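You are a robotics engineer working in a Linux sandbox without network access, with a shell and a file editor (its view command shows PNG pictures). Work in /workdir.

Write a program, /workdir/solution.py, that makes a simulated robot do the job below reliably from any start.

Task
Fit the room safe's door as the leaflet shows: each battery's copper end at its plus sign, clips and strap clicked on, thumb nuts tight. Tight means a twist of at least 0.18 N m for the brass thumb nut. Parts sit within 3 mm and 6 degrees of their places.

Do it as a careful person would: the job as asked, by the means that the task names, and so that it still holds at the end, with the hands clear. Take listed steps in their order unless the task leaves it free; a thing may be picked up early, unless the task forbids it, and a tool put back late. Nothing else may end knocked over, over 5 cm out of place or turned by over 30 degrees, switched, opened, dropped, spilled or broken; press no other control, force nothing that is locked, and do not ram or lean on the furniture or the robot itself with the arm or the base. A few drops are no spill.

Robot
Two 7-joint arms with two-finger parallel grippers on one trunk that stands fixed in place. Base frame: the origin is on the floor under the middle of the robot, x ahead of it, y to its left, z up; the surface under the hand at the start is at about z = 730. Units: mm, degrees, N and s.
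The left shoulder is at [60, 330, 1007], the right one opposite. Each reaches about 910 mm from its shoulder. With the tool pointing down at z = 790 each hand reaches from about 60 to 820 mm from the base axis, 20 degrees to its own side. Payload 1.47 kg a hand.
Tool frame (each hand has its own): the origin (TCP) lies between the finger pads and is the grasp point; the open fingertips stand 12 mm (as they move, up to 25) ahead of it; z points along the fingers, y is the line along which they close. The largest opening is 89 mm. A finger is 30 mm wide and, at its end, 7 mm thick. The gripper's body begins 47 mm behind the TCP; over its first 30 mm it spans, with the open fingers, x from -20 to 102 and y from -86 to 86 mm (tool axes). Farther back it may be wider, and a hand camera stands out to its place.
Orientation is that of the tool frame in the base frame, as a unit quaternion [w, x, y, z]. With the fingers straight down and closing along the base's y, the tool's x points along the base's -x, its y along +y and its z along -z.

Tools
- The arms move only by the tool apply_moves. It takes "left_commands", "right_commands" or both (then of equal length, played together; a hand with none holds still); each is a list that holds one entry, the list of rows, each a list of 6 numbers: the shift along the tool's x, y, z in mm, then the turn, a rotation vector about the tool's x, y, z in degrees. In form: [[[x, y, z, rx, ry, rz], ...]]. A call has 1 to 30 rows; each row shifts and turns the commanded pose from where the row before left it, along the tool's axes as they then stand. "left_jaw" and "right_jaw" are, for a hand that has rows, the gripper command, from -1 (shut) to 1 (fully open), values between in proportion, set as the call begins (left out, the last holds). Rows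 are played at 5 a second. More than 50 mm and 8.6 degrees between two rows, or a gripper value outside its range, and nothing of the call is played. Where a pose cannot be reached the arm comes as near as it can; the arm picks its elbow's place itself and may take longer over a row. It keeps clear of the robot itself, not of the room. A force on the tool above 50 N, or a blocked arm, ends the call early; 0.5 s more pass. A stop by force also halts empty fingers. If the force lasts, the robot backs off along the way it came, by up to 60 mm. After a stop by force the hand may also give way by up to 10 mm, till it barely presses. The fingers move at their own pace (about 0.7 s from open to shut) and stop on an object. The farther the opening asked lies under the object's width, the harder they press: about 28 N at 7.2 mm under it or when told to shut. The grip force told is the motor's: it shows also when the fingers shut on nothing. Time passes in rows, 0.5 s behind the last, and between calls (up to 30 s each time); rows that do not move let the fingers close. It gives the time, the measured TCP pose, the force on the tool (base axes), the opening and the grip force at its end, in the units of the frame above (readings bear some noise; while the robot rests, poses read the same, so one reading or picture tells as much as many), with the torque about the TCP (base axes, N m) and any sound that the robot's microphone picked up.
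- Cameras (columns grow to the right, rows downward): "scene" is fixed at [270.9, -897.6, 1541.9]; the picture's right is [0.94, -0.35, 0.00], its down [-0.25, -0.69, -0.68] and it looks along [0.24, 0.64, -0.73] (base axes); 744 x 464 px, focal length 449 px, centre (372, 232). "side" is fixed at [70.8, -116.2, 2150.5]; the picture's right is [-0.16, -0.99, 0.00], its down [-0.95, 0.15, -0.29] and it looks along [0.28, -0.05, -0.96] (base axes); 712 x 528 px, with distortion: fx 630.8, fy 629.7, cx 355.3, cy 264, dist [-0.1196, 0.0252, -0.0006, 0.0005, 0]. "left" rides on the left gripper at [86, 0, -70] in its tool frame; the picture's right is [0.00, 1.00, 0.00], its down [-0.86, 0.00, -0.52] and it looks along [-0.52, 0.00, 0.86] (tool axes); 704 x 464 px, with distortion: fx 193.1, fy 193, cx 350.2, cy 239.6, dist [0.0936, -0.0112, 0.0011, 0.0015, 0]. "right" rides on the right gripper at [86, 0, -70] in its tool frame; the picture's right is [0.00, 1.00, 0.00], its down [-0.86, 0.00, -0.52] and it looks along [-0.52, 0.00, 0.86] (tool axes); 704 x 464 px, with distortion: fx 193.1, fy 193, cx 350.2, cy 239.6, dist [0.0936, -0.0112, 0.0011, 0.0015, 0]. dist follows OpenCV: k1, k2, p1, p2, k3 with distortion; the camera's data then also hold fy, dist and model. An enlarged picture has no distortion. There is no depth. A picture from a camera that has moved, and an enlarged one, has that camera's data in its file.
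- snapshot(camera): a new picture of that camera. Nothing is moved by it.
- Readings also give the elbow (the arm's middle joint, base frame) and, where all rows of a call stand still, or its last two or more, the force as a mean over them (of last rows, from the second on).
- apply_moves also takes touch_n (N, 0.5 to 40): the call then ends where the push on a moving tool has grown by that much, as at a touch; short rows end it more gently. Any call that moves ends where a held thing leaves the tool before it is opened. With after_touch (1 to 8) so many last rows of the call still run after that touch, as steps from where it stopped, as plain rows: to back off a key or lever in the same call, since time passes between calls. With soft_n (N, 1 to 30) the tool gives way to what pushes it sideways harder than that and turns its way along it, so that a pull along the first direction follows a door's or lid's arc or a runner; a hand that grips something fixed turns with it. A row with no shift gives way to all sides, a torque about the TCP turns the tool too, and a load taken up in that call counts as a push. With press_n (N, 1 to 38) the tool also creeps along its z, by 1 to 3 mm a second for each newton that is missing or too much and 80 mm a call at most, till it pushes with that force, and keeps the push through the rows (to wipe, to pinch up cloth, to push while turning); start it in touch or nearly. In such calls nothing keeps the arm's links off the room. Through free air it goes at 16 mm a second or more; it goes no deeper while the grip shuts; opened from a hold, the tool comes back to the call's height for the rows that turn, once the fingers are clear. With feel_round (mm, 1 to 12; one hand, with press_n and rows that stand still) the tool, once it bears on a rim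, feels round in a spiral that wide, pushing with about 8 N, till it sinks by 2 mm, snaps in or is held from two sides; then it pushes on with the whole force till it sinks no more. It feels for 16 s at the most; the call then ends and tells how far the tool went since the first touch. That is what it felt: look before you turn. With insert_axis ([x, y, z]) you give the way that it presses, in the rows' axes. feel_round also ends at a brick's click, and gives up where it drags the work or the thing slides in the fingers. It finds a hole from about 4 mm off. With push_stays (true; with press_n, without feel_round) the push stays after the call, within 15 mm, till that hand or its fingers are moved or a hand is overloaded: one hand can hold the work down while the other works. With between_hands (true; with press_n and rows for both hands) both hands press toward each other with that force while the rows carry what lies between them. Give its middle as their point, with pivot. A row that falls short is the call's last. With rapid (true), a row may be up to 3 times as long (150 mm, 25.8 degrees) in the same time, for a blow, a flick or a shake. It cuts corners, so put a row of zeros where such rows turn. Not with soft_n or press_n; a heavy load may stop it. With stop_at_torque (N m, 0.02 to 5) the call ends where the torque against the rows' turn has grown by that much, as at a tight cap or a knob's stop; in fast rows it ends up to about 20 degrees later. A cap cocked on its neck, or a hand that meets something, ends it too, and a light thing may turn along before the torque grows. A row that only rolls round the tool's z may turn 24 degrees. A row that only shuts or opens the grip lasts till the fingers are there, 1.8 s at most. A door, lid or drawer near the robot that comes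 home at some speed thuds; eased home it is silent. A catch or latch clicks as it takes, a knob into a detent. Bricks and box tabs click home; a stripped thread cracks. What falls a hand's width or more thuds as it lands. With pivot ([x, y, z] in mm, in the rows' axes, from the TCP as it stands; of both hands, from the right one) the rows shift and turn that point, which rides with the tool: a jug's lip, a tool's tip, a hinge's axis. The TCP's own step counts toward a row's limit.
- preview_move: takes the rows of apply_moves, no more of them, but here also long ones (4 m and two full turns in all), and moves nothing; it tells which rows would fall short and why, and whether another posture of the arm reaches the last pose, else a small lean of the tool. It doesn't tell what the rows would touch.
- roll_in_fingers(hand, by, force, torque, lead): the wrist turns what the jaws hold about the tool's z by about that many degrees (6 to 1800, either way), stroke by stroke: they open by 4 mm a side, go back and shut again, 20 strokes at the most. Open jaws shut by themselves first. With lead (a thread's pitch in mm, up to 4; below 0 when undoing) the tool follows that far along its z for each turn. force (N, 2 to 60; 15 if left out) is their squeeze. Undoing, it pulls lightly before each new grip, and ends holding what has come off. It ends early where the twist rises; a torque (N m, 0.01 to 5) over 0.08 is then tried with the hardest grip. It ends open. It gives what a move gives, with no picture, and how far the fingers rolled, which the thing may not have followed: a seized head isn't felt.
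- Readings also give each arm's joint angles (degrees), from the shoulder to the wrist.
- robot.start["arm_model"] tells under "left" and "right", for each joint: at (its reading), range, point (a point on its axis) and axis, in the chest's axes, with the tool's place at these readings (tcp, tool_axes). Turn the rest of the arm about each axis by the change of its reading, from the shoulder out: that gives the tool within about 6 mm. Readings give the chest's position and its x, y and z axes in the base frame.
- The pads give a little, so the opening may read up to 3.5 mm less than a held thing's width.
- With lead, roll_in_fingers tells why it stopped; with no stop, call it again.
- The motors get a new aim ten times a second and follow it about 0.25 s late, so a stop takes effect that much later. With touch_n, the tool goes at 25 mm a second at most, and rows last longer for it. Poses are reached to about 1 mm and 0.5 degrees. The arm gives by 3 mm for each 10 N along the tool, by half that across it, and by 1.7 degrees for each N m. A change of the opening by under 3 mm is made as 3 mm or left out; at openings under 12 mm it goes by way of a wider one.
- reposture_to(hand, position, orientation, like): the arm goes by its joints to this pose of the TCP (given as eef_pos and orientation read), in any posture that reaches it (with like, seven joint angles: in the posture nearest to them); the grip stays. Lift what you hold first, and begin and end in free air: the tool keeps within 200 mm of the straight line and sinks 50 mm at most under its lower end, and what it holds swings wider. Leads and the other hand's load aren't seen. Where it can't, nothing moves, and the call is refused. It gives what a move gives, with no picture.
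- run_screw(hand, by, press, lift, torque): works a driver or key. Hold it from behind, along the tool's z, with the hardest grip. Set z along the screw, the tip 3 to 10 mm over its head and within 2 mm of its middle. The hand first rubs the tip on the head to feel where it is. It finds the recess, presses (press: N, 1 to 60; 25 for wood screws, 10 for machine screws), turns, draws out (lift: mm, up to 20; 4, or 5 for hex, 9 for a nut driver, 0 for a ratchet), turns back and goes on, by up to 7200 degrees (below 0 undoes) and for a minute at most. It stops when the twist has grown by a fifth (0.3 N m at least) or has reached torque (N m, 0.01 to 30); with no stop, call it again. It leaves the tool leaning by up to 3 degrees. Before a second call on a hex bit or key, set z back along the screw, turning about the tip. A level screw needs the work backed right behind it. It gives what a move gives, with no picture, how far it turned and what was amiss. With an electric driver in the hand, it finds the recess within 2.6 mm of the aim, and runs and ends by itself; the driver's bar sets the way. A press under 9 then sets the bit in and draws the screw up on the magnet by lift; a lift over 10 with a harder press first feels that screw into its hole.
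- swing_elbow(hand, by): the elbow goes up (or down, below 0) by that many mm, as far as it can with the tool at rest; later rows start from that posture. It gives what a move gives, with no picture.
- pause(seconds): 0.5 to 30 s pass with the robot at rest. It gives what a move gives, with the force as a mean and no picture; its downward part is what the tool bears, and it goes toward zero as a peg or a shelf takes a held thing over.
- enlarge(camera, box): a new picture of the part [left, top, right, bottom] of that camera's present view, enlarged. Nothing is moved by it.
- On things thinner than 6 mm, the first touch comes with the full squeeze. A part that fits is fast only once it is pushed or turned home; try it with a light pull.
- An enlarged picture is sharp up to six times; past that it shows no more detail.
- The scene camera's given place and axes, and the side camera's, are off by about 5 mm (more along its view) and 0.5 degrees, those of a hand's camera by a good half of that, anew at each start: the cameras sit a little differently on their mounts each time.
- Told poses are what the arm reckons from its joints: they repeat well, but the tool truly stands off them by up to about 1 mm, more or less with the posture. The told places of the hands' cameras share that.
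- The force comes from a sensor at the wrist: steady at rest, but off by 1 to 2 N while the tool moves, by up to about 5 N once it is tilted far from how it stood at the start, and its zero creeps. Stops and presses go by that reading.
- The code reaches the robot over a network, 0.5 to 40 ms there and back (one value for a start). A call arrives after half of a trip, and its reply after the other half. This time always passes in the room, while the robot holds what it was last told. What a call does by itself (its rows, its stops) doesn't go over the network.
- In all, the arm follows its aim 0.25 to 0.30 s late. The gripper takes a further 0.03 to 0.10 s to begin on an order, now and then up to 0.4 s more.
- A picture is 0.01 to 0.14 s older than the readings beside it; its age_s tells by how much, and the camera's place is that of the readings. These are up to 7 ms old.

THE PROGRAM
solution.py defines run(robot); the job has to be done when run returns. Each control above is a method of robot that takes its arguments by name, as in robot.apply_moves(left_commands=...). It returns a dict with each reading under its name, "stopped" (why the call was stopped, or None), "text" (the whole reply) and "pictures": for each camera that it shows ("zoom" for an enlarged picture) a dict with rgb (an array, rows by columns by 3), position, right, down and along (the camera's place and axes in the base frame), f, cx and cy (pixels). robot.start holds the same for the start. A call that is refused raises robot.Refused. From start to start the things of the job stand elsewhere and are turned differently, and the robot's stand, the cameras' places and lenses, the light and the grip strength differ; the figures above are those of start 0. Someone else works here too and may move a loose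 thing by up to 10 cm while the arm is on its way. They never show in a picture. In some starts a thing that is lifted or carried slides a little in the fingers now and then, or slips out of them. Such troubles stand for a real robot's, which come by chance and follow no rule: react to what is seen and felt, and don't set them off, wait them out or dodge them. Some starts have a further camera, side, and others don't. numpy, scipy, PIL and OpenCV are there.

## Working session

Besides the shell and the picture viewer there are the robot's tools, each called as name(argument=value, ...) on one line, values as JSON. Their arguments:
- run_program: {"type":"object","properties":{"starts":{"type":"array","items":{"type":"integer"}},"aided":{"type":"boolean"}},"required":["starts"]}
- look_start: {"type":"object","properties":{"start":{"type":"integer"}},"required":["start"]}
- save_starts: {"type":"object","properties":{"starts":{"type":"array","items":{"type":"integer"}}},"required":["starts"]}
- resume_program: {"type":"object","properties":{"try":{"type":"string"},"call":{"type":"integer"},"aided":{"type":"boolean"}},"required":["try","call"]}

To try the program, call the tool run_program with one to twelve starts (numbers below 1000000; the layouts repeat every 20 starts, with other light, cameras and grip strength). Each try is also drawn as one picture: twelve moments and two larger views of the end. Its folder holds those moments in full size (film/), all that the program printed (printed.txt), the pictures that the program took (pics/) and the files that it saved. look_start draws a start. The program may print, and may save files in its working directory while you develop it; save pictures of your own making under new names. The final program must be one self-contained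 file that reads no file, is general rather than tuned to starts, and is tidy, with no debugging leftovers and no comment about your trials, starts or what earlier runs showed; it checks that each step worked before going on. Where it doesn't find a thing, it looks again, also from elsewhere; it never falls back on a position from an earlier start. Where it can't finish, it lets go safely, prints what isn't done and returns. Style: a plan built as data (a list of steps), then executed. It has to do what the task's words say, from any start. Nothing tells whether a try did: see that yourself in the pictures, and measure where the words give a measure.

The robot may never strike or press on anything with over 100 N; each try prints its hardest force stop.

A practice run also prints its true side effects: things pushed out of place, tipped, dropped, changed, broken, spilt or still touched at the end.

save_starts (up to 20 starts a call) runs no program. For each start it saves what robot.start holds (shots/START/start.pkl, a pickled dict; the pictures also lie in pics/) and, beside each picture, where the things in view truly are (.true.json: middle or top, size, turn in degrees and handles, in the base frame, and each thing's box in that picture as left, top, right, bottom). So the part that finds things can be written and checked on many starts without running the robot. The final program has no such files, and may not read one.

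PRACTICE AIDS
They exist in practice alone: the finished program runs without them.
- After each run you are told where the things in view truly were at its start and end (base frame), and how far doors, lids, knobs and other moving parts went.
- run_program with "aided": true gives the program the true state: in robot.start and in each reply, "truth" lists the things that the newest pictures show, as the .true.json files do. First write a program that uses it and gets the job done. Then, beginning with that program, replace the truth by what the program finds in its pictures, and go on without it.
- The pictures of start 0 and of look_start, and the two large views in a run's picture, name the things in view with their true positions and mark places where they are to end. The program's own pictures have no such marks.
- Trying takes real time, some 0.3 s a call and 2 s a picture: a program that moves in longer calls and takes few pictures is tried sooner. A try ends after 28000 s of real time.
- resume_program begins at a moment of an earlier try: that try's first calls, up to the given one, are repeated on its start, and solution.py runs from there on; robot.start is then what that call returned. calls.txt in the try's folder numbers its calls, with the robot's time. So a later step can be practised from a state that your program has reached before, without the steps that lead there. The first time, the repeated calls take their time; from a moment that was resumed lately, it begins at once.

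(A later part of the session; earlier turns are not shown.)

```bash
cd /workdir && ls && wc -l src/*.py
```

```text
build.py
dev.py
dimfit.py
dn.py
doorfit.py
ed.py
hv.py
lib0.py
lib1.py
mont.py
partfit.py
pics
redoor.py
refit.py
rep.py
rep2.sh
runs
s1.py
s2.py
s3.py
s4.py
s5.py
shots
solution.py
src
start0
t.py
t10.py
t11.py
t12.py
t13.py
t14.py
t15.py
t16.py
t17.py
t18.py
t19.py
t2.py
t20.py
t21.py
t22.py
t23.py
t24.py
t25.py
t26.py
t27.py
t28.py
t29.py
t3.py
t30.py
t31.py
t32.py
t33.py
t34.py
t35.py
t36.py
t4.py
t5.py
t6.py
t7.py
t8.py
t8b.py
t9.py
tmem.py
tmp
truth.py
unused.py
x_collect.py
x_dev.py
x_drop.py
x_survey.py
x_tmp.py
x_tumble.py
   161 src/a_geometry.py
   196 src/b_shapes.py
   274 src/c_models.py
   410 src/d_vision.py
   216 src/e_arm.py
   209 src/f_bench.py
   308 src/g_holds.py
   208 src/h_look.py
    20 src/head.py
   362 src/i_work.py
  2364 total
```

```bash
cd /workdir && cat src/i_work.py
```

```text
# ---------------------------------------------------------------- the work

@dataclass(frozen=True)
class Step:
    """One part to fit."""
    name: str
    kind: Kind
    seat: tuple  # x, y, z and yaw in the door's frame. With no yaw, the plus sign tells it.
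    lead: float  # So far over its seat the part may first meet something.
    finish: str = "rest"
    stand: float = 0.0  # So far over its seat it stands when it is to be finished.
    pushes: tuple = (6, 11)  # The forces that ease it in; more would tip a long part in the fingers.


PLAN = [
    Step("first locking bar", BAR, (113.8, 48, 9, 0), 18.5),
    Step("second locking bar", BAR, (113.8, -48, 9, 0), 18.5),
    Step("first clip", CLIP, (123, 48, 17.8, 0), 10, "click"),
    Step("second clip", CLIP, (123, -48, 17.8, 0), 10, "click"),
    Step("yoke", YOKE, (71.8, 0, 27, 0), 12.5, pushes=(4,)),
    Step("key barrel", BARREL, (-52, 72, 5, 0), 9),
    Step("motor", MOTOR, (-8.8, 34, 5, 0), 5),
    Step("small gear", SMALL_GEAR, (20, -33, 7, 6), 18),
    Step("large gear", LARGE_GEAR, (20, 4, 7.6, 0), 17.5),
    Step("circuit board", BOARD, (-34, -50, 11, 0), 7),
    *(Step(f"battery {n}", BATTERY, (-110, slot, 7.4, None), 9.5, "drop", 4.4)
      for n, slot in enumerate(SLOTS, 1)),
    Step("battery strap", STRAP, (-110, 0, 13.6, 0), 9, "click", 1.0),
    Step("gear bridge", BRIDGE, (20, 0, 27, 0), 13.5, pushes=(4,)),
    Step("first thumb nut", NUT, (20, 72, 31, 0), 9.5, "screw", 6.4),
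    Step("second thumb nut", NUT, (20, -72, 31, 0), 9.5, "screw", 6.4),
]
LEAN_TO_FINISH = {"rest": 40, "drop": 30, "click": 10, "screw": 0}
PROBES = [[np.zeros(3), *(bearing(first + angle) * radius for angle in (0, 180, 90, 270))]
          for first, radius in ((0, 0.9), (45, 1.4))]
TIGHT = 0.3  # N m
ATTEMPTS = 9
TROUBLES = (Trouble, ValueError, IndexError, cv2.error)  # A picture that shows too little spoils the sums.


class Fitter:
    """Carries out a plan, with whichever hand suits each part."""

    def __init__(self, robot, plan):
        self.plan = plan
        self.arms = [Arm(robot, "left"), Arm(robot, "right")]
        self.bench = Bench(Counter(step.kind for step in plan))
        self.planner = Planner(self.bench, self.arms)
        self.lookout = Lookout(self.bench, self.planner)
        self.plus = None
        self.last_seen = None  # Where the part in work was when its exact pose was lost.
        self.finished = set()  # Steps whose part was let go in its seat.
        self.door_known = False

    def seat_of(self, step):
        """A step's seat in the door's frame."""
        x, y, z, yaw = step.seat
        return flat(x, y, z, self.plus[y] if yaw is None else yaw)

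    # Taking and leaving

    def take(self, move):
        arm, part, hold = move.arm, move.part, move.hold
        self.bench.loose.remove(part)
        self.planner.tried.append(hold)
        self.last_seen = part.middle
        hover = self.planner.cruising(backed(part.frame @ hold.tool, 28))
        self.planner.travel(arm, hover, width=hold.width + move.play)
        arm.lift_elbow()
        self.lookout.see_part(arm, part)
        tool = part.frame @ hold.tool
        arm.go(backed(tool, 28))
        if arm.move(tool, step=5, touch_n=6) and np.linalg.norm(arm.aim[:3, 3] - tool[:3, 3]) > 2:
            raise Trouble(f"the fingers met something on their way to the {part.kind.name}")
        arm.grip = hold.width
        arm.set_width(hold.width - 10)
        note("  grip", hold.width, move.play, arm.read("width"), arm.read("grip_force"), arm.read("contact_force"), arm.read("joint angles"), arm.measured()[:3, 3] - tool[:3, 3], tool[:3, 3])  #dev
        if not arm.holding or arm.read("width") > hold.width + 2.5:
            raise Trouble(f"the fingers didn't close on the {part.kind.name}")
        self.lookout.see_grip(arm, part)

    def lift(self, arm):
        """Lift the load gently out of what it may be caught in; tells whether it came free."""
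        return not arm.move(raised(arm.aim, 20), step=3, touch_n=12)

    def let_go(self, arm, play):
        """Open the fingers by play and draw them clear."""
        arm.load, self.last_seen = None, carry(arm.measured(), (0, 0, 20))
        arm.set_width(max(arm.read("width"), arm.grip) + play)
        self.draw_back(arm)

    def draw_back(self, arm):
        back = backed(arm.aim, 28)
        arm.go(back, self.planner.cruising(back), step=20)

    def set_down(self, arm, frame):
        """Leave the load on the table at a pose; tells whether the place was free."""
        kind, tool = arm.load.kind, frame @ inverse(arm.load.frame)
        self.planner.travel(arm, raised(tool, 32))
        if not arm.move(raised(tool, 8), step=5, touch_n=5):
            arm.move(raised(tool, -5), step=1.5, touch_n=3)
        if not arm.holding:
            raise Trouble(f"the {kind.name} has slipped out")
        if arm.aim[2, 3] > tool[2, 3] + 8:
            return False
        self.let_go(arm, 8)
        return True

    def free_hand(self, arm):
        """After a trouble: set down what the hand still holds, and get it clear."""
        if arm.load and arm.holding and (arm.aim[2, 3] > TABLE + 110 or self.lift(arm)):
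            kind = arm.load.kind
            arm.go(self.planner.cruising(arm.aim, arm.load))
            self.lookout.see_load(arm, 15)
            hold = Hold(kind, inverse(arm.load.frame), arm.grip, 0, False)
            part = Thing(kind, arm.aim @ arm.load.frame)
            for frame, _ in islice(self.planner.places(arm, part, hold), 0, 12, 3):
                if self.set_down(arm, frame):
                    return
            raise Trouble(f"there is no place for the {kind.name}")
        if arm.load or lowest(fingers(20), arm.aim) < TABLE + CRUISE - 10:
            taken, slipped = self.last_seen, not arm.holding
            self.let_go(arm, 6 * (arm.read("width") < arm.grip + 3))
            if slipped and taken is not None:
                # The hand has gone on a little since the part fell.
                back = taken - self.last_seen
                self.last_seen += unit(back) * min(np.linalg.norm(back), 45)

    # Fitting

    def line_up(self, arm, step, seat):
        """Bring the load exactly over a seat, given in the door's frame, by pictures of both."""
        def over(height):
            return raised(self.bench.door.frame @ seat, height) @ inverse(arm.load.frame)

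        self.planner.travel(arm, self.planner.cruising(over(step.lead + 10), arm.load))
        for looks in range(4):
            picture, square = self.lookout.see_load(arm, 25)
            if not square:
                raise Trouble(f"the {step.kind.name} has slid in the fingers")
            held = picture.tool @ arm.load.frame
            self.lookout.see_door(picture, 2 if looks else 4, [(step.kind.rough, held)])
            goal = over(step.lead + 4)
            miss = np.abs(outline_of(step.kind, goal @ arm.load.frame) - outline_of(step.kind, held)).max()
            note("  line", round(miss, 2))  #dev
            arm.go(goal, step=25)
            if looks and miss < 2:
                return
        raise Trouble(f"the {step.kind.name} won't line up")

    def lower(self, arm, step, seat, probes):
        """Lower the load into its seat; tells whether it is in. From a rim it hops to the next probe."""
        kind, arm.heard = step.kind, ""
        for count, probe in enumerate(probes):
            # A gear also turns by part of a tooth, so as to mesh.
            spin = kind.period * count * 0.4 % kind.period if 0 < kind.period < 90 else 0
            goal = self.bench.door.frame @ shifted(seat @ flat(0, 0, step.stand, spin), probe)
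            tool = goal @ inverse(arm.load.frame)
            if count:
                clear = raised(arm.aim, 3.5)
                arm.go(clear, raised(tool, clear[2, 3] - tool[2, 3]), step=4)
            for force in step.pushes:
                arm.move(raised(tool, 0 if step.finish == "drop" else -4), step=2, touch_n=force)
                note("  down" if force == step.pushes[0] and not count else f"  again{count}", arm.measured()[:3, 3] - tool[:3, 3], arm.read("contact_force"), arm.heard)  #dev
                if not arm.holding:
                    raise Trouble(f"the {kind.name} has slipped out")
                if arm.measured()[2, 3] - tool[2, 3] < np.clip(0.55 * (step.lead - step.stand), 1.8, 4.0):
                    return True
        return False

    def click(self, arm, step):
        """Push harder and harder till the part snaps on; then try it with a light pull."""
        bottom = raised(arm.aim, -14)
        for force in (12, 15, 18, 21, 24, 28):
            if "snap" not in arm.heard:
                arm.move(bottom, step=1, touch_n=force)
                note("  push", force, arm.measured()[:3, 3] - bottom[:3, 3] - (0, 0, 14), arm.read("contact_force"), arm.heard)  #dev
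        here = arm.aim  #dev
        fast = arm.move(raised(arm.aim, 5), step=0.5, touch_n=3.5)
        note("  pull", fast, arm.measured()[:3, 3] - here[:3, 3], arm.read("contact_force"), arm.heard)  #dev
        if not (fast and arm.holding):
            raise Trouble(f"the {step.kind.name} didn't click on")

    def screw(self, arm, step):
        """Run a nut down its stud till the twist has risen to tight."""
        arm.load, wrist, stopped = None, arm.read("joint angles")[6], None
        for _ in range(5):
            if not stopped:
                stopped = arm.call("roll_in_fingers", hand=arm.name, by=1800, force=15, torque=TIGHT,
                                   lead=1.0)
                note("  roll", stopped, arm.reading.get("fingers rolled"), arm.read("eef_pos"), arm.read("joint angles"), arm.heard)  #dev
        arm.roll(wrist - arm.read("joint angles")[6])
        if "torque" not in (stopped or ""):
            raise Trouble(f"the {step.kind.name} didn't get tight ({stopped or 'it goes on turning'})")

    def insert(self, move, step):
        """Take a part to its seat, fasten it and let it go."""
        arm, door = move.arm, self.bench.door
        seat = inverse(door.frame) @ raised(move.goal, -step.stand)
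        off = inverse(move.goal) @ move.part.frame
        begun = move.part.perched and in_place(step.kind, raised(off, -off[2, 3]))
        self.take(move)
        if begun:
            seat = min(alike(step.kind, seat),
                       key=lambda frame: np.linalg.norm(door.frame @ frame - move.part.frame))
        elif move.part.perched and not self.lift(arm):
            raise Trouble(f"the {step.kind.name} is caught")
        if not (begun and self.lower(arm, step, seat, PROBES[0][:1])):
            for probes in PROBES:
                self.line_up(arm, step, seat)
                if self.lower(arm, step, seat, probes):
                    break
                if not self.lift(arm):
                    raise Trouble(f"the {step.kind.name} is caught")
            else:
                raise Trouble(f"the {step.kind.name} doesn't go in")
        if step.finish in ("click", "screw"):
            getattr(self, step.finish)(arm, step)
        self.finished.add(step)
        self.let_go(arm, 0 if step.finish == "screw" else RELEASE - 1)
        picture = arm.look_at(outline_of(step.kind, door.frame @ seat), 25)
        if not self.lookout.is_seated(picture, step.kind, seat):
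            raise Trouble(f"the {step.kind.name} doesn't look seated")
        self.tick_off(step)

    def tick_off(self, step):
        self.bench.fitted[step] = Thing(step.kind, self.bench.door.frame @ self.seat_of(step))
        self.last_seen = None
        self.planner.tried.clear()

    # Keeping track

    def find_door(self, but):
        """Look over the table till the door and the leaflet are found, and read the plus signs.

        Parts are noted on the way, but for a kind of which one may lie any way up.
        """
        bench = self.bench
        for views in SURVEYS:
            self.lookout.survey(views, but=but)
            if bench.door and bench.leaflet and (self.plus or not bench.lacking()):
                break
        if not (bench.door and bench.leaflet):
            raise Lost("the door and the leaflet aren't both to be found")
        self.plus = self.plus or self.lookout.read_plus_signs()
        self.door_known = True

    def looks_seated(self, step):
        seat = self.seat_of(step)
        middle = carry(self.bench.door.frame @ seat, step.kind.middle)
        return any(self.lookout.is_seated(picture, step.kind, seat)
                   for picture in self.lookout.pictures_of(middle, step.kind.size + 25, 2))

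    def inspect(self):
        """Look over the parts fitted so far, and take up again the steps that are in doubt."""
        bench = self.bench
        pictures = [picture for x in (-80, 80)
                    for picture in self.lookout.pictures_of(carry(bench.door.frame, (x, 0, 15)), 105, 1)]
        for step in list(bench.fitted):
            part = bench.fitted.pop(step)
            if any(self.lookout.is_seated(picture, step.kind, self.seat_of(step))
                   for picture in sorted(pictures, key=lambda picture: -picture.shows(part))):
                self.tick_off(step)

    def carry_out(self, step):
        """Get a step done, from whatever state it is in; tells whether a part had to be moved."""
        bench = self.bench
        for arm in self.arms:
            self.free_hand(arm)
        if not self.door_known:
            self.find_door(None if self.last_seen is None else step.kind)
        fastened = step in self.finished or step.finish in ("rest", "drop")
        if step in self.finished:
            if self.looks_seated(step):
                self.tick_off(step)
                return False
            self.finished.discard(step)
            self.last_seen = (bench.door.frame @ self.seat_of(step))[:3, 3]
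        for _ in range(5):
            parts = [part for part in bench.loose if part.kind is step.kind]
            if not parts or self.last_seen is not None and bench.lacking()[step.kind]:
                parts = [self.lookout.find(step.kind, self.last_seen)]
            seat = bench.door.frame @ self.seat_of(step)
            if fastened and in_place(step.kind, inverse(seat) @ parts[0].frame):
                bench.loose.remove(parts[0])
                self.tick_off(step)
                return False
            move = self.planner.choose(parts, raised(seat, step.stand), LEAN_TO_FINISH[step.finish])
            if not move:
                self.last_seen = parts[0].middle
                bench.loose.remove(parts[0])
                raise Trouble(f"there is no way to take the {step.kind.name}")
            note(" direct" if move.to_seat else " ferry", move.arm.name, move.hold.width, round(move.hold.lean), move.play, round(move.cost, 1), move.goal[:3, 3], slant(move.goal[:3, 2]).round(), "pick", slant(-(move.part.frame @ move.hold.tool)[:3, 2]).round(), "put", slant(-(move.goal @ move.hold.tool)[:3, 2]).round())  #dev
            if move.to_seat:
                self.insert(move, step)
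                return True
            (self.ferry if move.hold.width else self.roll_over)(move)
        raise Trouble(f"the {step.kind.name} won't come to lie so that it can be fitted")

    def ferry(self, move):
        """Take a part and set it down where, or how, it is better to take."""
        arm = move.arm
        self.take(move)
        if move.part.perched and not self.lift(arm):
            raise Trouble(f"the {move.part.kind.name} is caught")
        self.planner.travel(arm, self.planner.cruising(move.goal @ inverse(arm.load.frame), arm.load))
        self.lookout.see_load(arm, 15)
        if not self.set_down(arm, move.goal):
            raise Trouble(f"something lies where the {move.part.kind.name} was to go")
        if stands(move.part.kind, move.goal):
            self.bench.loose.append(Thing(move.part.kind, move.goal))
            self.last_seen = None

    def roll_over(self, move):
        """Press on a part with the shut fingertips and roll it along the table."""
        arm, part, tool = move.arm, move.part, move.part.frame @ move.hold.tool
        self.bench.loose.remove(part)
        self.planner.tried.append(move.hold)
        self.last_seen = part.middle
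        self.planner.travel(arm, raised(tool, 45), width=0)
        if arm.move(raised(tool, 6), raised(tool, -5), step=4, touch_n=4) and arm.aim[2, 3] < tool[2, 3] + 4:
            pressed, way = raised(arm.aim, -2), bearing(heading(-part.frame[:3, 2]))
            arm.move(pressed, shifted(pressed, way * STROKE), step=2)
        note("  rolled", arm.measured()[:3, 3] - tool[:3, 3], arm.read("contact_force"))  #dev
        self.draw_back(arm)

    def work(self):
        """Do the steps in their order; returns those that aren't done."""
        for arm in self.arms:
            with suppress(Trouble):
                arm.go(raised(arm.aim, max(0.0, arm.berth[2, 3] - arm.aim[2, 3])))
                arm.reposture(arm.berth)
        troubles = Counter()
        while ((left := [step for step in self.plan if step not in self.bench.fitted])
               and troubles[left[0]] < ATTEMPTS):
            try:
                note("STEP", left[0].name, max(arm.reading["time"] for arm in self.arms))  #dev
                if self.carry_out(left[0]) and (troubles[left[0]] or len(left) == 1):
                    self.inspect()
            except TROUBLES as trouble:
                print(f"{left[0].name}: {trouble}")
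                if not isinstance(trouble, Trouble): print(traceback.format_exc())  #dev
                troubles[left[0]] += ATTEMPTS // 2 + 1 if isinstance(trouble, Lost) else 1
                self.door_known &= not isinstance(trouble, DoorMoved) and troubles[left[0]] % 3 > 0
        return left

    def withdraw(self):
        for arm in self.arms:
            try:
                self.free_hand(arm)
                self.planner.park(arm)
            except TROUBLES as trouble:
                print(f"The {arm.name} hand isn't parked: {trouble}")


def run(robot):
    fitter = Fitter(robot, PLAN)
    left = fitter.work()
    fitter.withdraw()
    print("Not done: " + ", ".join(step.name for step in left) if left else "The safe's door is fitted.")
```

```bash
cd /workdir && cat src/head.py src/a_geometry.py src/e_arm.py
```

```text
"""Fit a room safe's door as its leaflet shows.

PLAN, near the end, lists the steps, and a Fitter carries them out. Each thing has a small model of
its edges and colours, which is fitted to the pictures of the hands' cameras. A Planner picks the
hand and the hold for each part, and each step is checked by feel and by sight before the next.
"""
import math
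from collections import Counter
from contextlib import suppress
from dataclasses import dataclass
from functools import cache, cached_property
from heapq import heapify, heappop, heappush
from itertools import islice, product

import cv2
import numpy as np
from numpy.linalg import inv as inverse
from scipy.spatial.transform import Rotation
from scipy.stats import qmc

# ---------------------------------------------------------------- geometry
# Poses are 4x4 matrices in the base frame. Lengths are mm, angles degrees.

TABLE = 730.0
UP = np.array([0.0, 0.0, 1.0])


def turn(vector):
    """Rotation matrix of a rotation vector."""
    return cv2.Rodrigues(np.radians(np.asarray(vector, float)))[0]


def turn_of(matrix):
    """Rotation vector of a rotation matrix."""
    return Rotation.from_matrix(matrix[:3, :3]).as_rotvec(degrees=True)


def pose(position=(0, 0, 0), rotation=(0, 0, 0)):
    result = np.eye(4)
    result[:3, :3] = turn(rotation)
    result[:3, 3] = position
    return result


def flat(x, y, z, yaw=0.0):
    return pose((x, y, z), (0, 0, yaw))


def carry(frame, points):
    return np.asarray(points, float) @ frame[:3, :3].T + frame[:3, 3]


def shifted(frame, offset):
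    result = frame.copy()
    result[:3, 3] += offset
    return result


def raised(frame, height):
    return shifted(frame, UP * height)


def unit(vectors):
    return vectors / np.maximum(np.linalg.norm(vectors, axis=-1, keepdims=True), 1e-9)


def wrap(angle, period=360.0):
    return (angle + period / 2) % period - period / 2


def heading(vector):
    return math.degrees(math.atan2(vector[1], vector[0]))


def bearing(angle):
    return np.array([math.cos(math.radians(angle)), math.sin(math.radians(angle)), 0.0])


def slant(vectors):
    """The angle between directions and straight up."""
    return np.degrees(np.arccos(np.clip(vectors[..., 2], -1, 1)))


def righting(vector):
    """The shortest turn that brings a direction straight up."""
    return unit(np.cross(vector, UP)) * slant(vector)


def turned_about(point, rotation, frame):
    return pose(point, rotation) @ shifted(frame, -point)


FINGERS_DOWN = pose(rotation=(180, 0, 0))


def hand_pose(position, yaw, lean=(0, 0, 0)):
    """Fingers down with the camera side toward yaw, then leant by a level rotation vector."""
    return pose(position, lean) @ flat(0, 0, 0, yaw) @ FINGERS_DOWN


def lean_toward(direction, angle):
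    """The lean that swings the fingertips toward a compass direction."""
    return bearing(direction - 90) * angle


def yaw_and_lean(tool):
    """The inverse of hand_pose."""
    lean = -righting(-tool[:3, 2])
    return heading(turn(-lean) @ tool[:3, 0]), lean


class Chain:
    """An arm's kinematics, from the model that the robot gives."""

    LEAST_BEND = 42

    def __init__(self, model, chest):
        self.zero = np.array(model["at"])
        self.limits = np.array(model["range"]) + (7.0, -7.0)
        self.limits[3] = self.LEAST_BEND, self.limits[3, 1] + 8  # Swung aside, the elbow folds less.
        self.points = carry(chest, model["point"])
        self.axes = unit(np.array(model["axis"]) @ chest[:3, :3].T)
        self.tool = pose(model["tcp"])
        self.tool[:3, :3] = Rotation.from_matrix(np.array(model["tool_axes"]).T).as_matrix()
        self.tool = chest @ self.tool
        self.shoulder = self.points[0]
        self.sense = np.sign(self.axes[0, 2])
        tool, points, _ = self.forward(np.array([0, 0, 0, self.LEAST_BEND, 0, 0, 0]))
        wrist = carry(inverse(tool), points[5])
        self.hand, self.crank = -wrist[2], math.hypot(*wrist[:2])
        self.span = np.linalg.norm(points[5] - self.shoulder)

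    def forward(self, joints):
        """The tool's pose, and each joint's point and axis."""
        rotation, offset = np.eye(3), np.zeros(3)
        points, axes = np.empty((7, 3)), np.empty((7, 3))
        for i, angle in enumerate(joints - self.zero):
            points[i], axes[i] = rotation @ self.points[i] + offset, rotation @ self.axes[i]
            step = turn(axes[i] * angle)
            rotation, offset = step @ rotation, step @ (offset - points[i]) + points[i]
        frame = np.eye(4)
        frame[:3, :3], frame[:3, 3] = rotation, offset
        return frame @ self.tool, points, axes

    def azimuth(self, tools):
        out = tools[..., :3, 3] - self.shoulder
        return np.degrees(np.arctan2(out[..., 1], out[..., 0]))

    def wrist_turn(self, tools):
        """How far the camera side is turned from pointing away from the shoulder."""
        side, ahead = tools[..., :3, 0], tools[..., :3, 2]
        level = side[..., :2] + ahead[..., :2] * side[..., 2:] / np.maximum(1 - ahead[..., 2:], 1e-6)
        return wrap(np.degrees(np.arctan2(level[..., 1], level[..., 0])) - self.azimuth(tools))

    def slack(self, tools):
        """About how much farther the arm could stretch."""
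        ahead = tools[..., :3, 2]
        out = tools[..., :3, 3] - ahead * self.hand - self.shoulder
        crank = unit(out - ahead * (out * ahead).sum(-1, keepdims=True)) * self.crank
        return self.span - np.linalg.norm(out - crank, axis=-1)

    def solve(self, tool):
        """Elbow-up joint angles that reach a pose with room to spare, or None."""
        if self.slack(tool) < 0:
            return None
        joints = np.array([self.sense * self.azimuth(tool), 15.0, 0.0, 100.0, 0.0, 65.0, 0.0])
        frame, _, axes = self.forward(joints)
        joints[6] = wrap(yaw_and_lean(tool)[0] - yaw_and_lean(frame)[0]) * np.sign(axes[6, 2])
        free = [0, 1, 3, 4, 5, 6]
        for _ in range(25):
            frame, points, axes = self.forward(joints)
            error = np.r_[tool[:3, 3] - frame[:3, 3],
                          np.radians(turn_of(tool[:3, :3] @ frame[:3, :3].T)) * 200]
            if np.abs(error).max() < 0.5:
                joints[6] = wrap(joints[6])
                inside = (joints > self.limits[:, 0]) & (joints < self.limits[:, 1])
                return joints if inside.all() else None
            jacobian = np.c_[np.cross(axes, frame[:3, 3] - points), axes * 200][free].T
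            step = np.linalg.solve(jacobian.T @ jacobian + 25 * np.eye(6), jacobian.T @ error)
            joints[free] += np.degrees(step) * min(1.0, 0.5 / np.abs(step).max())
        return None


# ---------------------------------------------------------------- arms

class Trouble(Exception):
    """A step went otherwise than planned."""


class DoorMoved(Trouble):
    """The door has to be found anew."""


class Lost(Trouble):
    """A search of the whole table was in vain."""


def lens_pose(eye, yaw, pitch):
    """The tool pose whose camera, at eye, has its clear view pitched so far from straight down."""
    tool = hand_pose((0, 0, 0), yaw, lean_toward(yaw, pitch + 12))
    return shifted(tool, np.array(eye) - carry(tool, CAMERA_IN_TOOL[:3, 3]))


class Arm:
    """One arm with its gripper and its camera."""

    CLEAR_VIEW = (174, 50, 526, 282)

    def __init__(self, robot, name):
        self.robot, self.name = robot, name
        self.reading = robot.start
        chest = pose(robot.start["chest position"])
        chest[:3, :3] = np.array(robot.start["chest axes"]).T
        self.chain = Chain(robot.start["arm_model"][name], chest)
        self.lens = robot.start["pictures"][name]
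        self.mount, self.calibrated = np.eye(4), False
        self.tables = []  # The table's colour in each wide view.
        self.aim = self.measured()
        outward = np.sign(self.chain.shoulder[1])
        self.berth = hand_pose(self.chain.shoulder + (300, 150 * outward, 80), 25 * outward)
        self.load = None  # What it holds, posed in the tool's frame.
        self.grip = 0.0
        self.heard = ""

    @property
    def parked(self):
        return np.linalg.norm(self.aim[:3, 3] - self.berth[:3, 3]) < 10

    @property
    def holding(self):
        return self.read("width") > max(self.grip - 4.5, 0.8)

    @property
    def wound(self):
        """Whether the forearm has rolled over, though the tool points down."""
        return slant(-self.aim[:3, 2]) < 15 and abs(self.read("joint angles")[4]) > 85

    def read(self, key):
        return self.reading[f"{self.name}_{key}"]

    def measured(self):
        w, x, y, z = self.read("orientation")
        tool = pose(self.read("eef_pos"))
        tool[:3, :3] = Rotation.from_quat([x, y, z, w]).as_matrix()
        return tool

    def reaches(self, tool, wrist_bend=-90.0):
        """Whether the arm reaches a pose, with its wrist bent down by at least so much."""
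        joints = self.chain.solve(tool) if abs(self.chain.wrist_turn(tool)) < 160 else None
        return joints is not None and joints[5] > wrist_bend

    def crosses(self, tools):
        """Whether the wrist would come near the other arm in its berth."""
        wrist = tools[..., :3, 3] - tools[..., :3, 2] * self.chain.hand
        shoulder, berth = (point * (1, -1, 1) for point in (self.chain.shoulder, self.berth[:3, 3]))
        inward = unit(np.cross(UP, berth - shoulder)) * np.sign(self.chain.shoulder[1])
        return (wrist - shoulder) @ inward < 200

    def call(self, control, **arguments):
        """Use a control that moves the arm; returns why it stopped early, or None."""
        try:
            self.reading = getattr(self.robot, control)(**arguments)
        except self.robot.Refused as refusal:
            self.aim = self.measured()
            raise Trouble(f"{control} was refused ({refusal})") from refusal
        with open("replies.txt", "a") as file: file.write(f"{control} {str(arguments)[-300:]}\n{self.reading['text']}\n\n")  #dev
        self.heard += "".join(line for line in self.reading["text"].splitlines() if "heard" in line)
        if self.reading["stopped"] or control != "apply_moves":
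            self.aim = self.measured()
        return self.reading["stopped"]

    def between(self, start, goal, step=48.0):
        """Poses along a straight way, turning the way that the wrist's range allows."""
        (yaw, lean), (last_yaw, last_lean) = yaw_and_lean(start), yaw_and_lean(goal)
        lean, last_lean = turn(-UP * yaw) @ lean, turn(-UP * last_yaw) @ last_lean
        twist = (wrap(self.chain.azimuth(goal) - self.chain.azimuth(start))
                 + self.chain.wrist_turn(goal) - self.chain.wrist_turn(start))
        twist = wrap(twist) if abs(wrap(twist)) < 15 else twist
        count = math.ceil(max(np.linalg.norm(goal[:3, 3] - start[:3, 3]) / step,
                              (abs(twist) + np.linalg.norm(last_lean - lean)) / 8.4, 1))
        return [flat(*(start[:3, 3] * (1 - t) + goal[:3, 3] * t), yaw + twist * t)
                @ hand_pose((0, 0, 0), 0, lean * (1 - t) + last_lean * t)
                for t in np.arange(1, count + 1) / count]

    def play(self, poses, width=None, **options):
        """Go through poses, a row each; returns why the arm stopped short, or None."""
        changes = [inverse(here) @ there for here, there in zip([self.aim, *poses], poses)]
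        rows = [[*change[:3, 3].tolist(), *turn_of(change).tolist()] for change in changes]
        if width is not None:
            options[f"{self.name}_jaw"] = float(np.clip(width / 44.5 - 1, -1, 1))
        self.aim = poses[-1]
        for first in range(0, len(rows), 30):
            if self.call("apply_moves", **{f"{self.name}_commands": [rows[first:first + 30]]}, **options):
                return self.reading["stopped"]
        return None

    def move(self, *goals, step=48.0, **options):
        """Go through poses in straight lines; returns why the arm stopped short, or None."""
        return self.play([tool for start, goal in zip([self.aim, *goals], goals)
                          for tool in self.between(start, goal, step)], **options)

    def go(self, *goals, **options):
        """Move through free air, make sure of having got there, and learn from what is missing."""
        for way in (goals, goals[-1:]):
            stopped = self.move(*way, **options)
            miss = inverse(self.aim) @ self.measured()
            shift, angle = np.linalg.norm(miss[:3, 3]), np.linalg.norm(turn_of(miss))
            if shift > 2 and np.linalg.norm(self.read("contact_force")) > 8:
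                raise Trouble(f"the {self.name} hand has met something")
            share = 1.0 if shift > 2 or angle > 1 else 0.4
            self.aim = self.aim @ pose(miss[:3, 3] * share, turn_of(miss) * share)
            if stopped:
                break
            if shift < 5 and angle < 3:
                return
            note("  missed", miss[:3, 3], turn_of(miss), self.reading["text"].replace("\n", " | "))  #dev
        if not stopped:
            self.unwind()
        raise Trouble(f"the {self.name} arm didn't get there ({stopped or 'out of reach'})")

    def roll(self, angle):
        """Turn about the tool's own z."""
        count = math.ceil(abs(angle) / 20) or 1
        self.play([self.aim @ flat(0, 0, 0, angle * (k + 1) / count) for k in range(count)])

    def set_width(self, width):
        self.play([self.aim], width=width)

    def reposture(self, goal):
        """Go to a pose in free air by the joints, with the elbow up."""
        x, y, z, w = Rotation.from_matrix(goal[:3, :3]).as_quat().tolist()
        self.call("reposture_to", hand=self.name, position=goal[:3, 3].tolist(),
                  orientation=[w, x, y, z], like=self.chain.solve(goal).tolist())

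    def unwind(self):
        """Get out of an awkward posture: elbow up, hand up, and to the berth by the joints."""
        note("  unwind", self.read("joint angles"), self.read("elbow"), self.read("eef_pos"))  #dev
        with suppress(Trouble):
            self.call("swing_elbow", hand=self.name, by=300.0)
        for _ in range(5):
            if self.aim[2, 3] < TABLE + 170:
                self.move(raised(self.aim, TABLE + 190 - self.aim[2, 3]), step=12)
                self.aim = self.measured()
        try:
            self.reposture(self.berth)
        except Trouble:
            self.move(self.berth)
            self.reposture(self.berth)

    def lift_elbow(self):
        """Bring the elbow back up if it has drifted aside."""
        joints = self.chain.solve(self.aim)
        if joints is not None:
            elbow = self.chain.forward(joints)[1][3]
            if np.linalg.norm(elbow - self.read("elbow")) > 90 and elbow[2] > self.read("elbow")[2] + 10:
                before = self.read("elbow"), self.read("joint angles")  #dev
                self.call("swing_elbow", hand=self.name, by=float(elbow[2] - self.read("elbow")[2]))
                note("  elbow", before, elbow, self.read("elbow"), self.read("joint angles"))  #dev

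    def look(self, box=CLEAR_VIEW):
        data = self.robot.enlarge(camera=self.name, box=[int(side) for side in box])["pictures"]["zoom"]
        if box is self.CLEAR_VIEW or not self.tables:
            self.tables.append(table_colour(data["rgb"]))
        hand = fingers(round(self.read("width")))
        picture = Picture(data, self.mount, [hand], np.median(self.tables, axis=0))
        keep(picture, data, self)  #dev
        return picture

    def look_at(self, points, margin):
        """An enlarged picture of some points and of so many mm round them."""
        lens, local = self.lens, carry(inverse(self.measured() @ CAMERA_IN_TOOL @ self.mount), points)
        matrix = np.array([[lens["f"], 0, lens["cx"]], [0, lens["fy"], lens["cy"]], [0, 0, 1]])
        local[:, 2] = np.maximum(local[:, 2], np.linalg.norm(local[:, :2], axis=1) / 1.7)
        pixels = cv2.projectPoints(local, np.zeros(3), np.zeros(3), matrix, np.array(lens["dist"]))[0][:, 0]
        pad, size = margin * lens["f"] / local[:, 2].mean(), np.array(lens["rgb"].shape[1::-1])
        low, high = pixels.min(0) - pad, pixels.max(0) + pad
        half = size * np.clip(((high - low) / size).max(), 1 / 5, 1) / 2
        middle = np.clip((low + high) / 2, half, size - half)
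        return self.look([*(middle - half), *(middle + half)])

    def calibrate(self):
        """Learn how the camera sits on its mount, from where it sees its own fingers."""
        offsets = []
        for width, box in ((30, (280, 250, 420, 342)), (60, (255, 245, 445, 370))):
            self.set_width(width)
            picture = self.look(box)
            picture.screens = []
            frame, score = fit(finger_outline(self.read("width")), picture.tool, [picture],
                               (7, 7, 8, 0.3, 0.3, 0.3), pivot=picture.tool @ pose((0, 0, 15)))
            note("  calib", self.name, score, (inverse(frame) @ picture.tool)[:3, 3], turn_of(inverse(frame) @ picture.tool))  #dev
            if score < 0.7:
                return
            offset = inverse(frame) @ picture.tool
            offsets.append(np.r_[offset[:3, 3], turn_of(offset)])
        mean = np.mean(offsets, axis=0)
        self.mount = inverse(CAMERA_IN_TOOL) @ pose(mean[:3], mean[3:]) @ CAMERA_IN_TOOL
        self.calibrated = True
```

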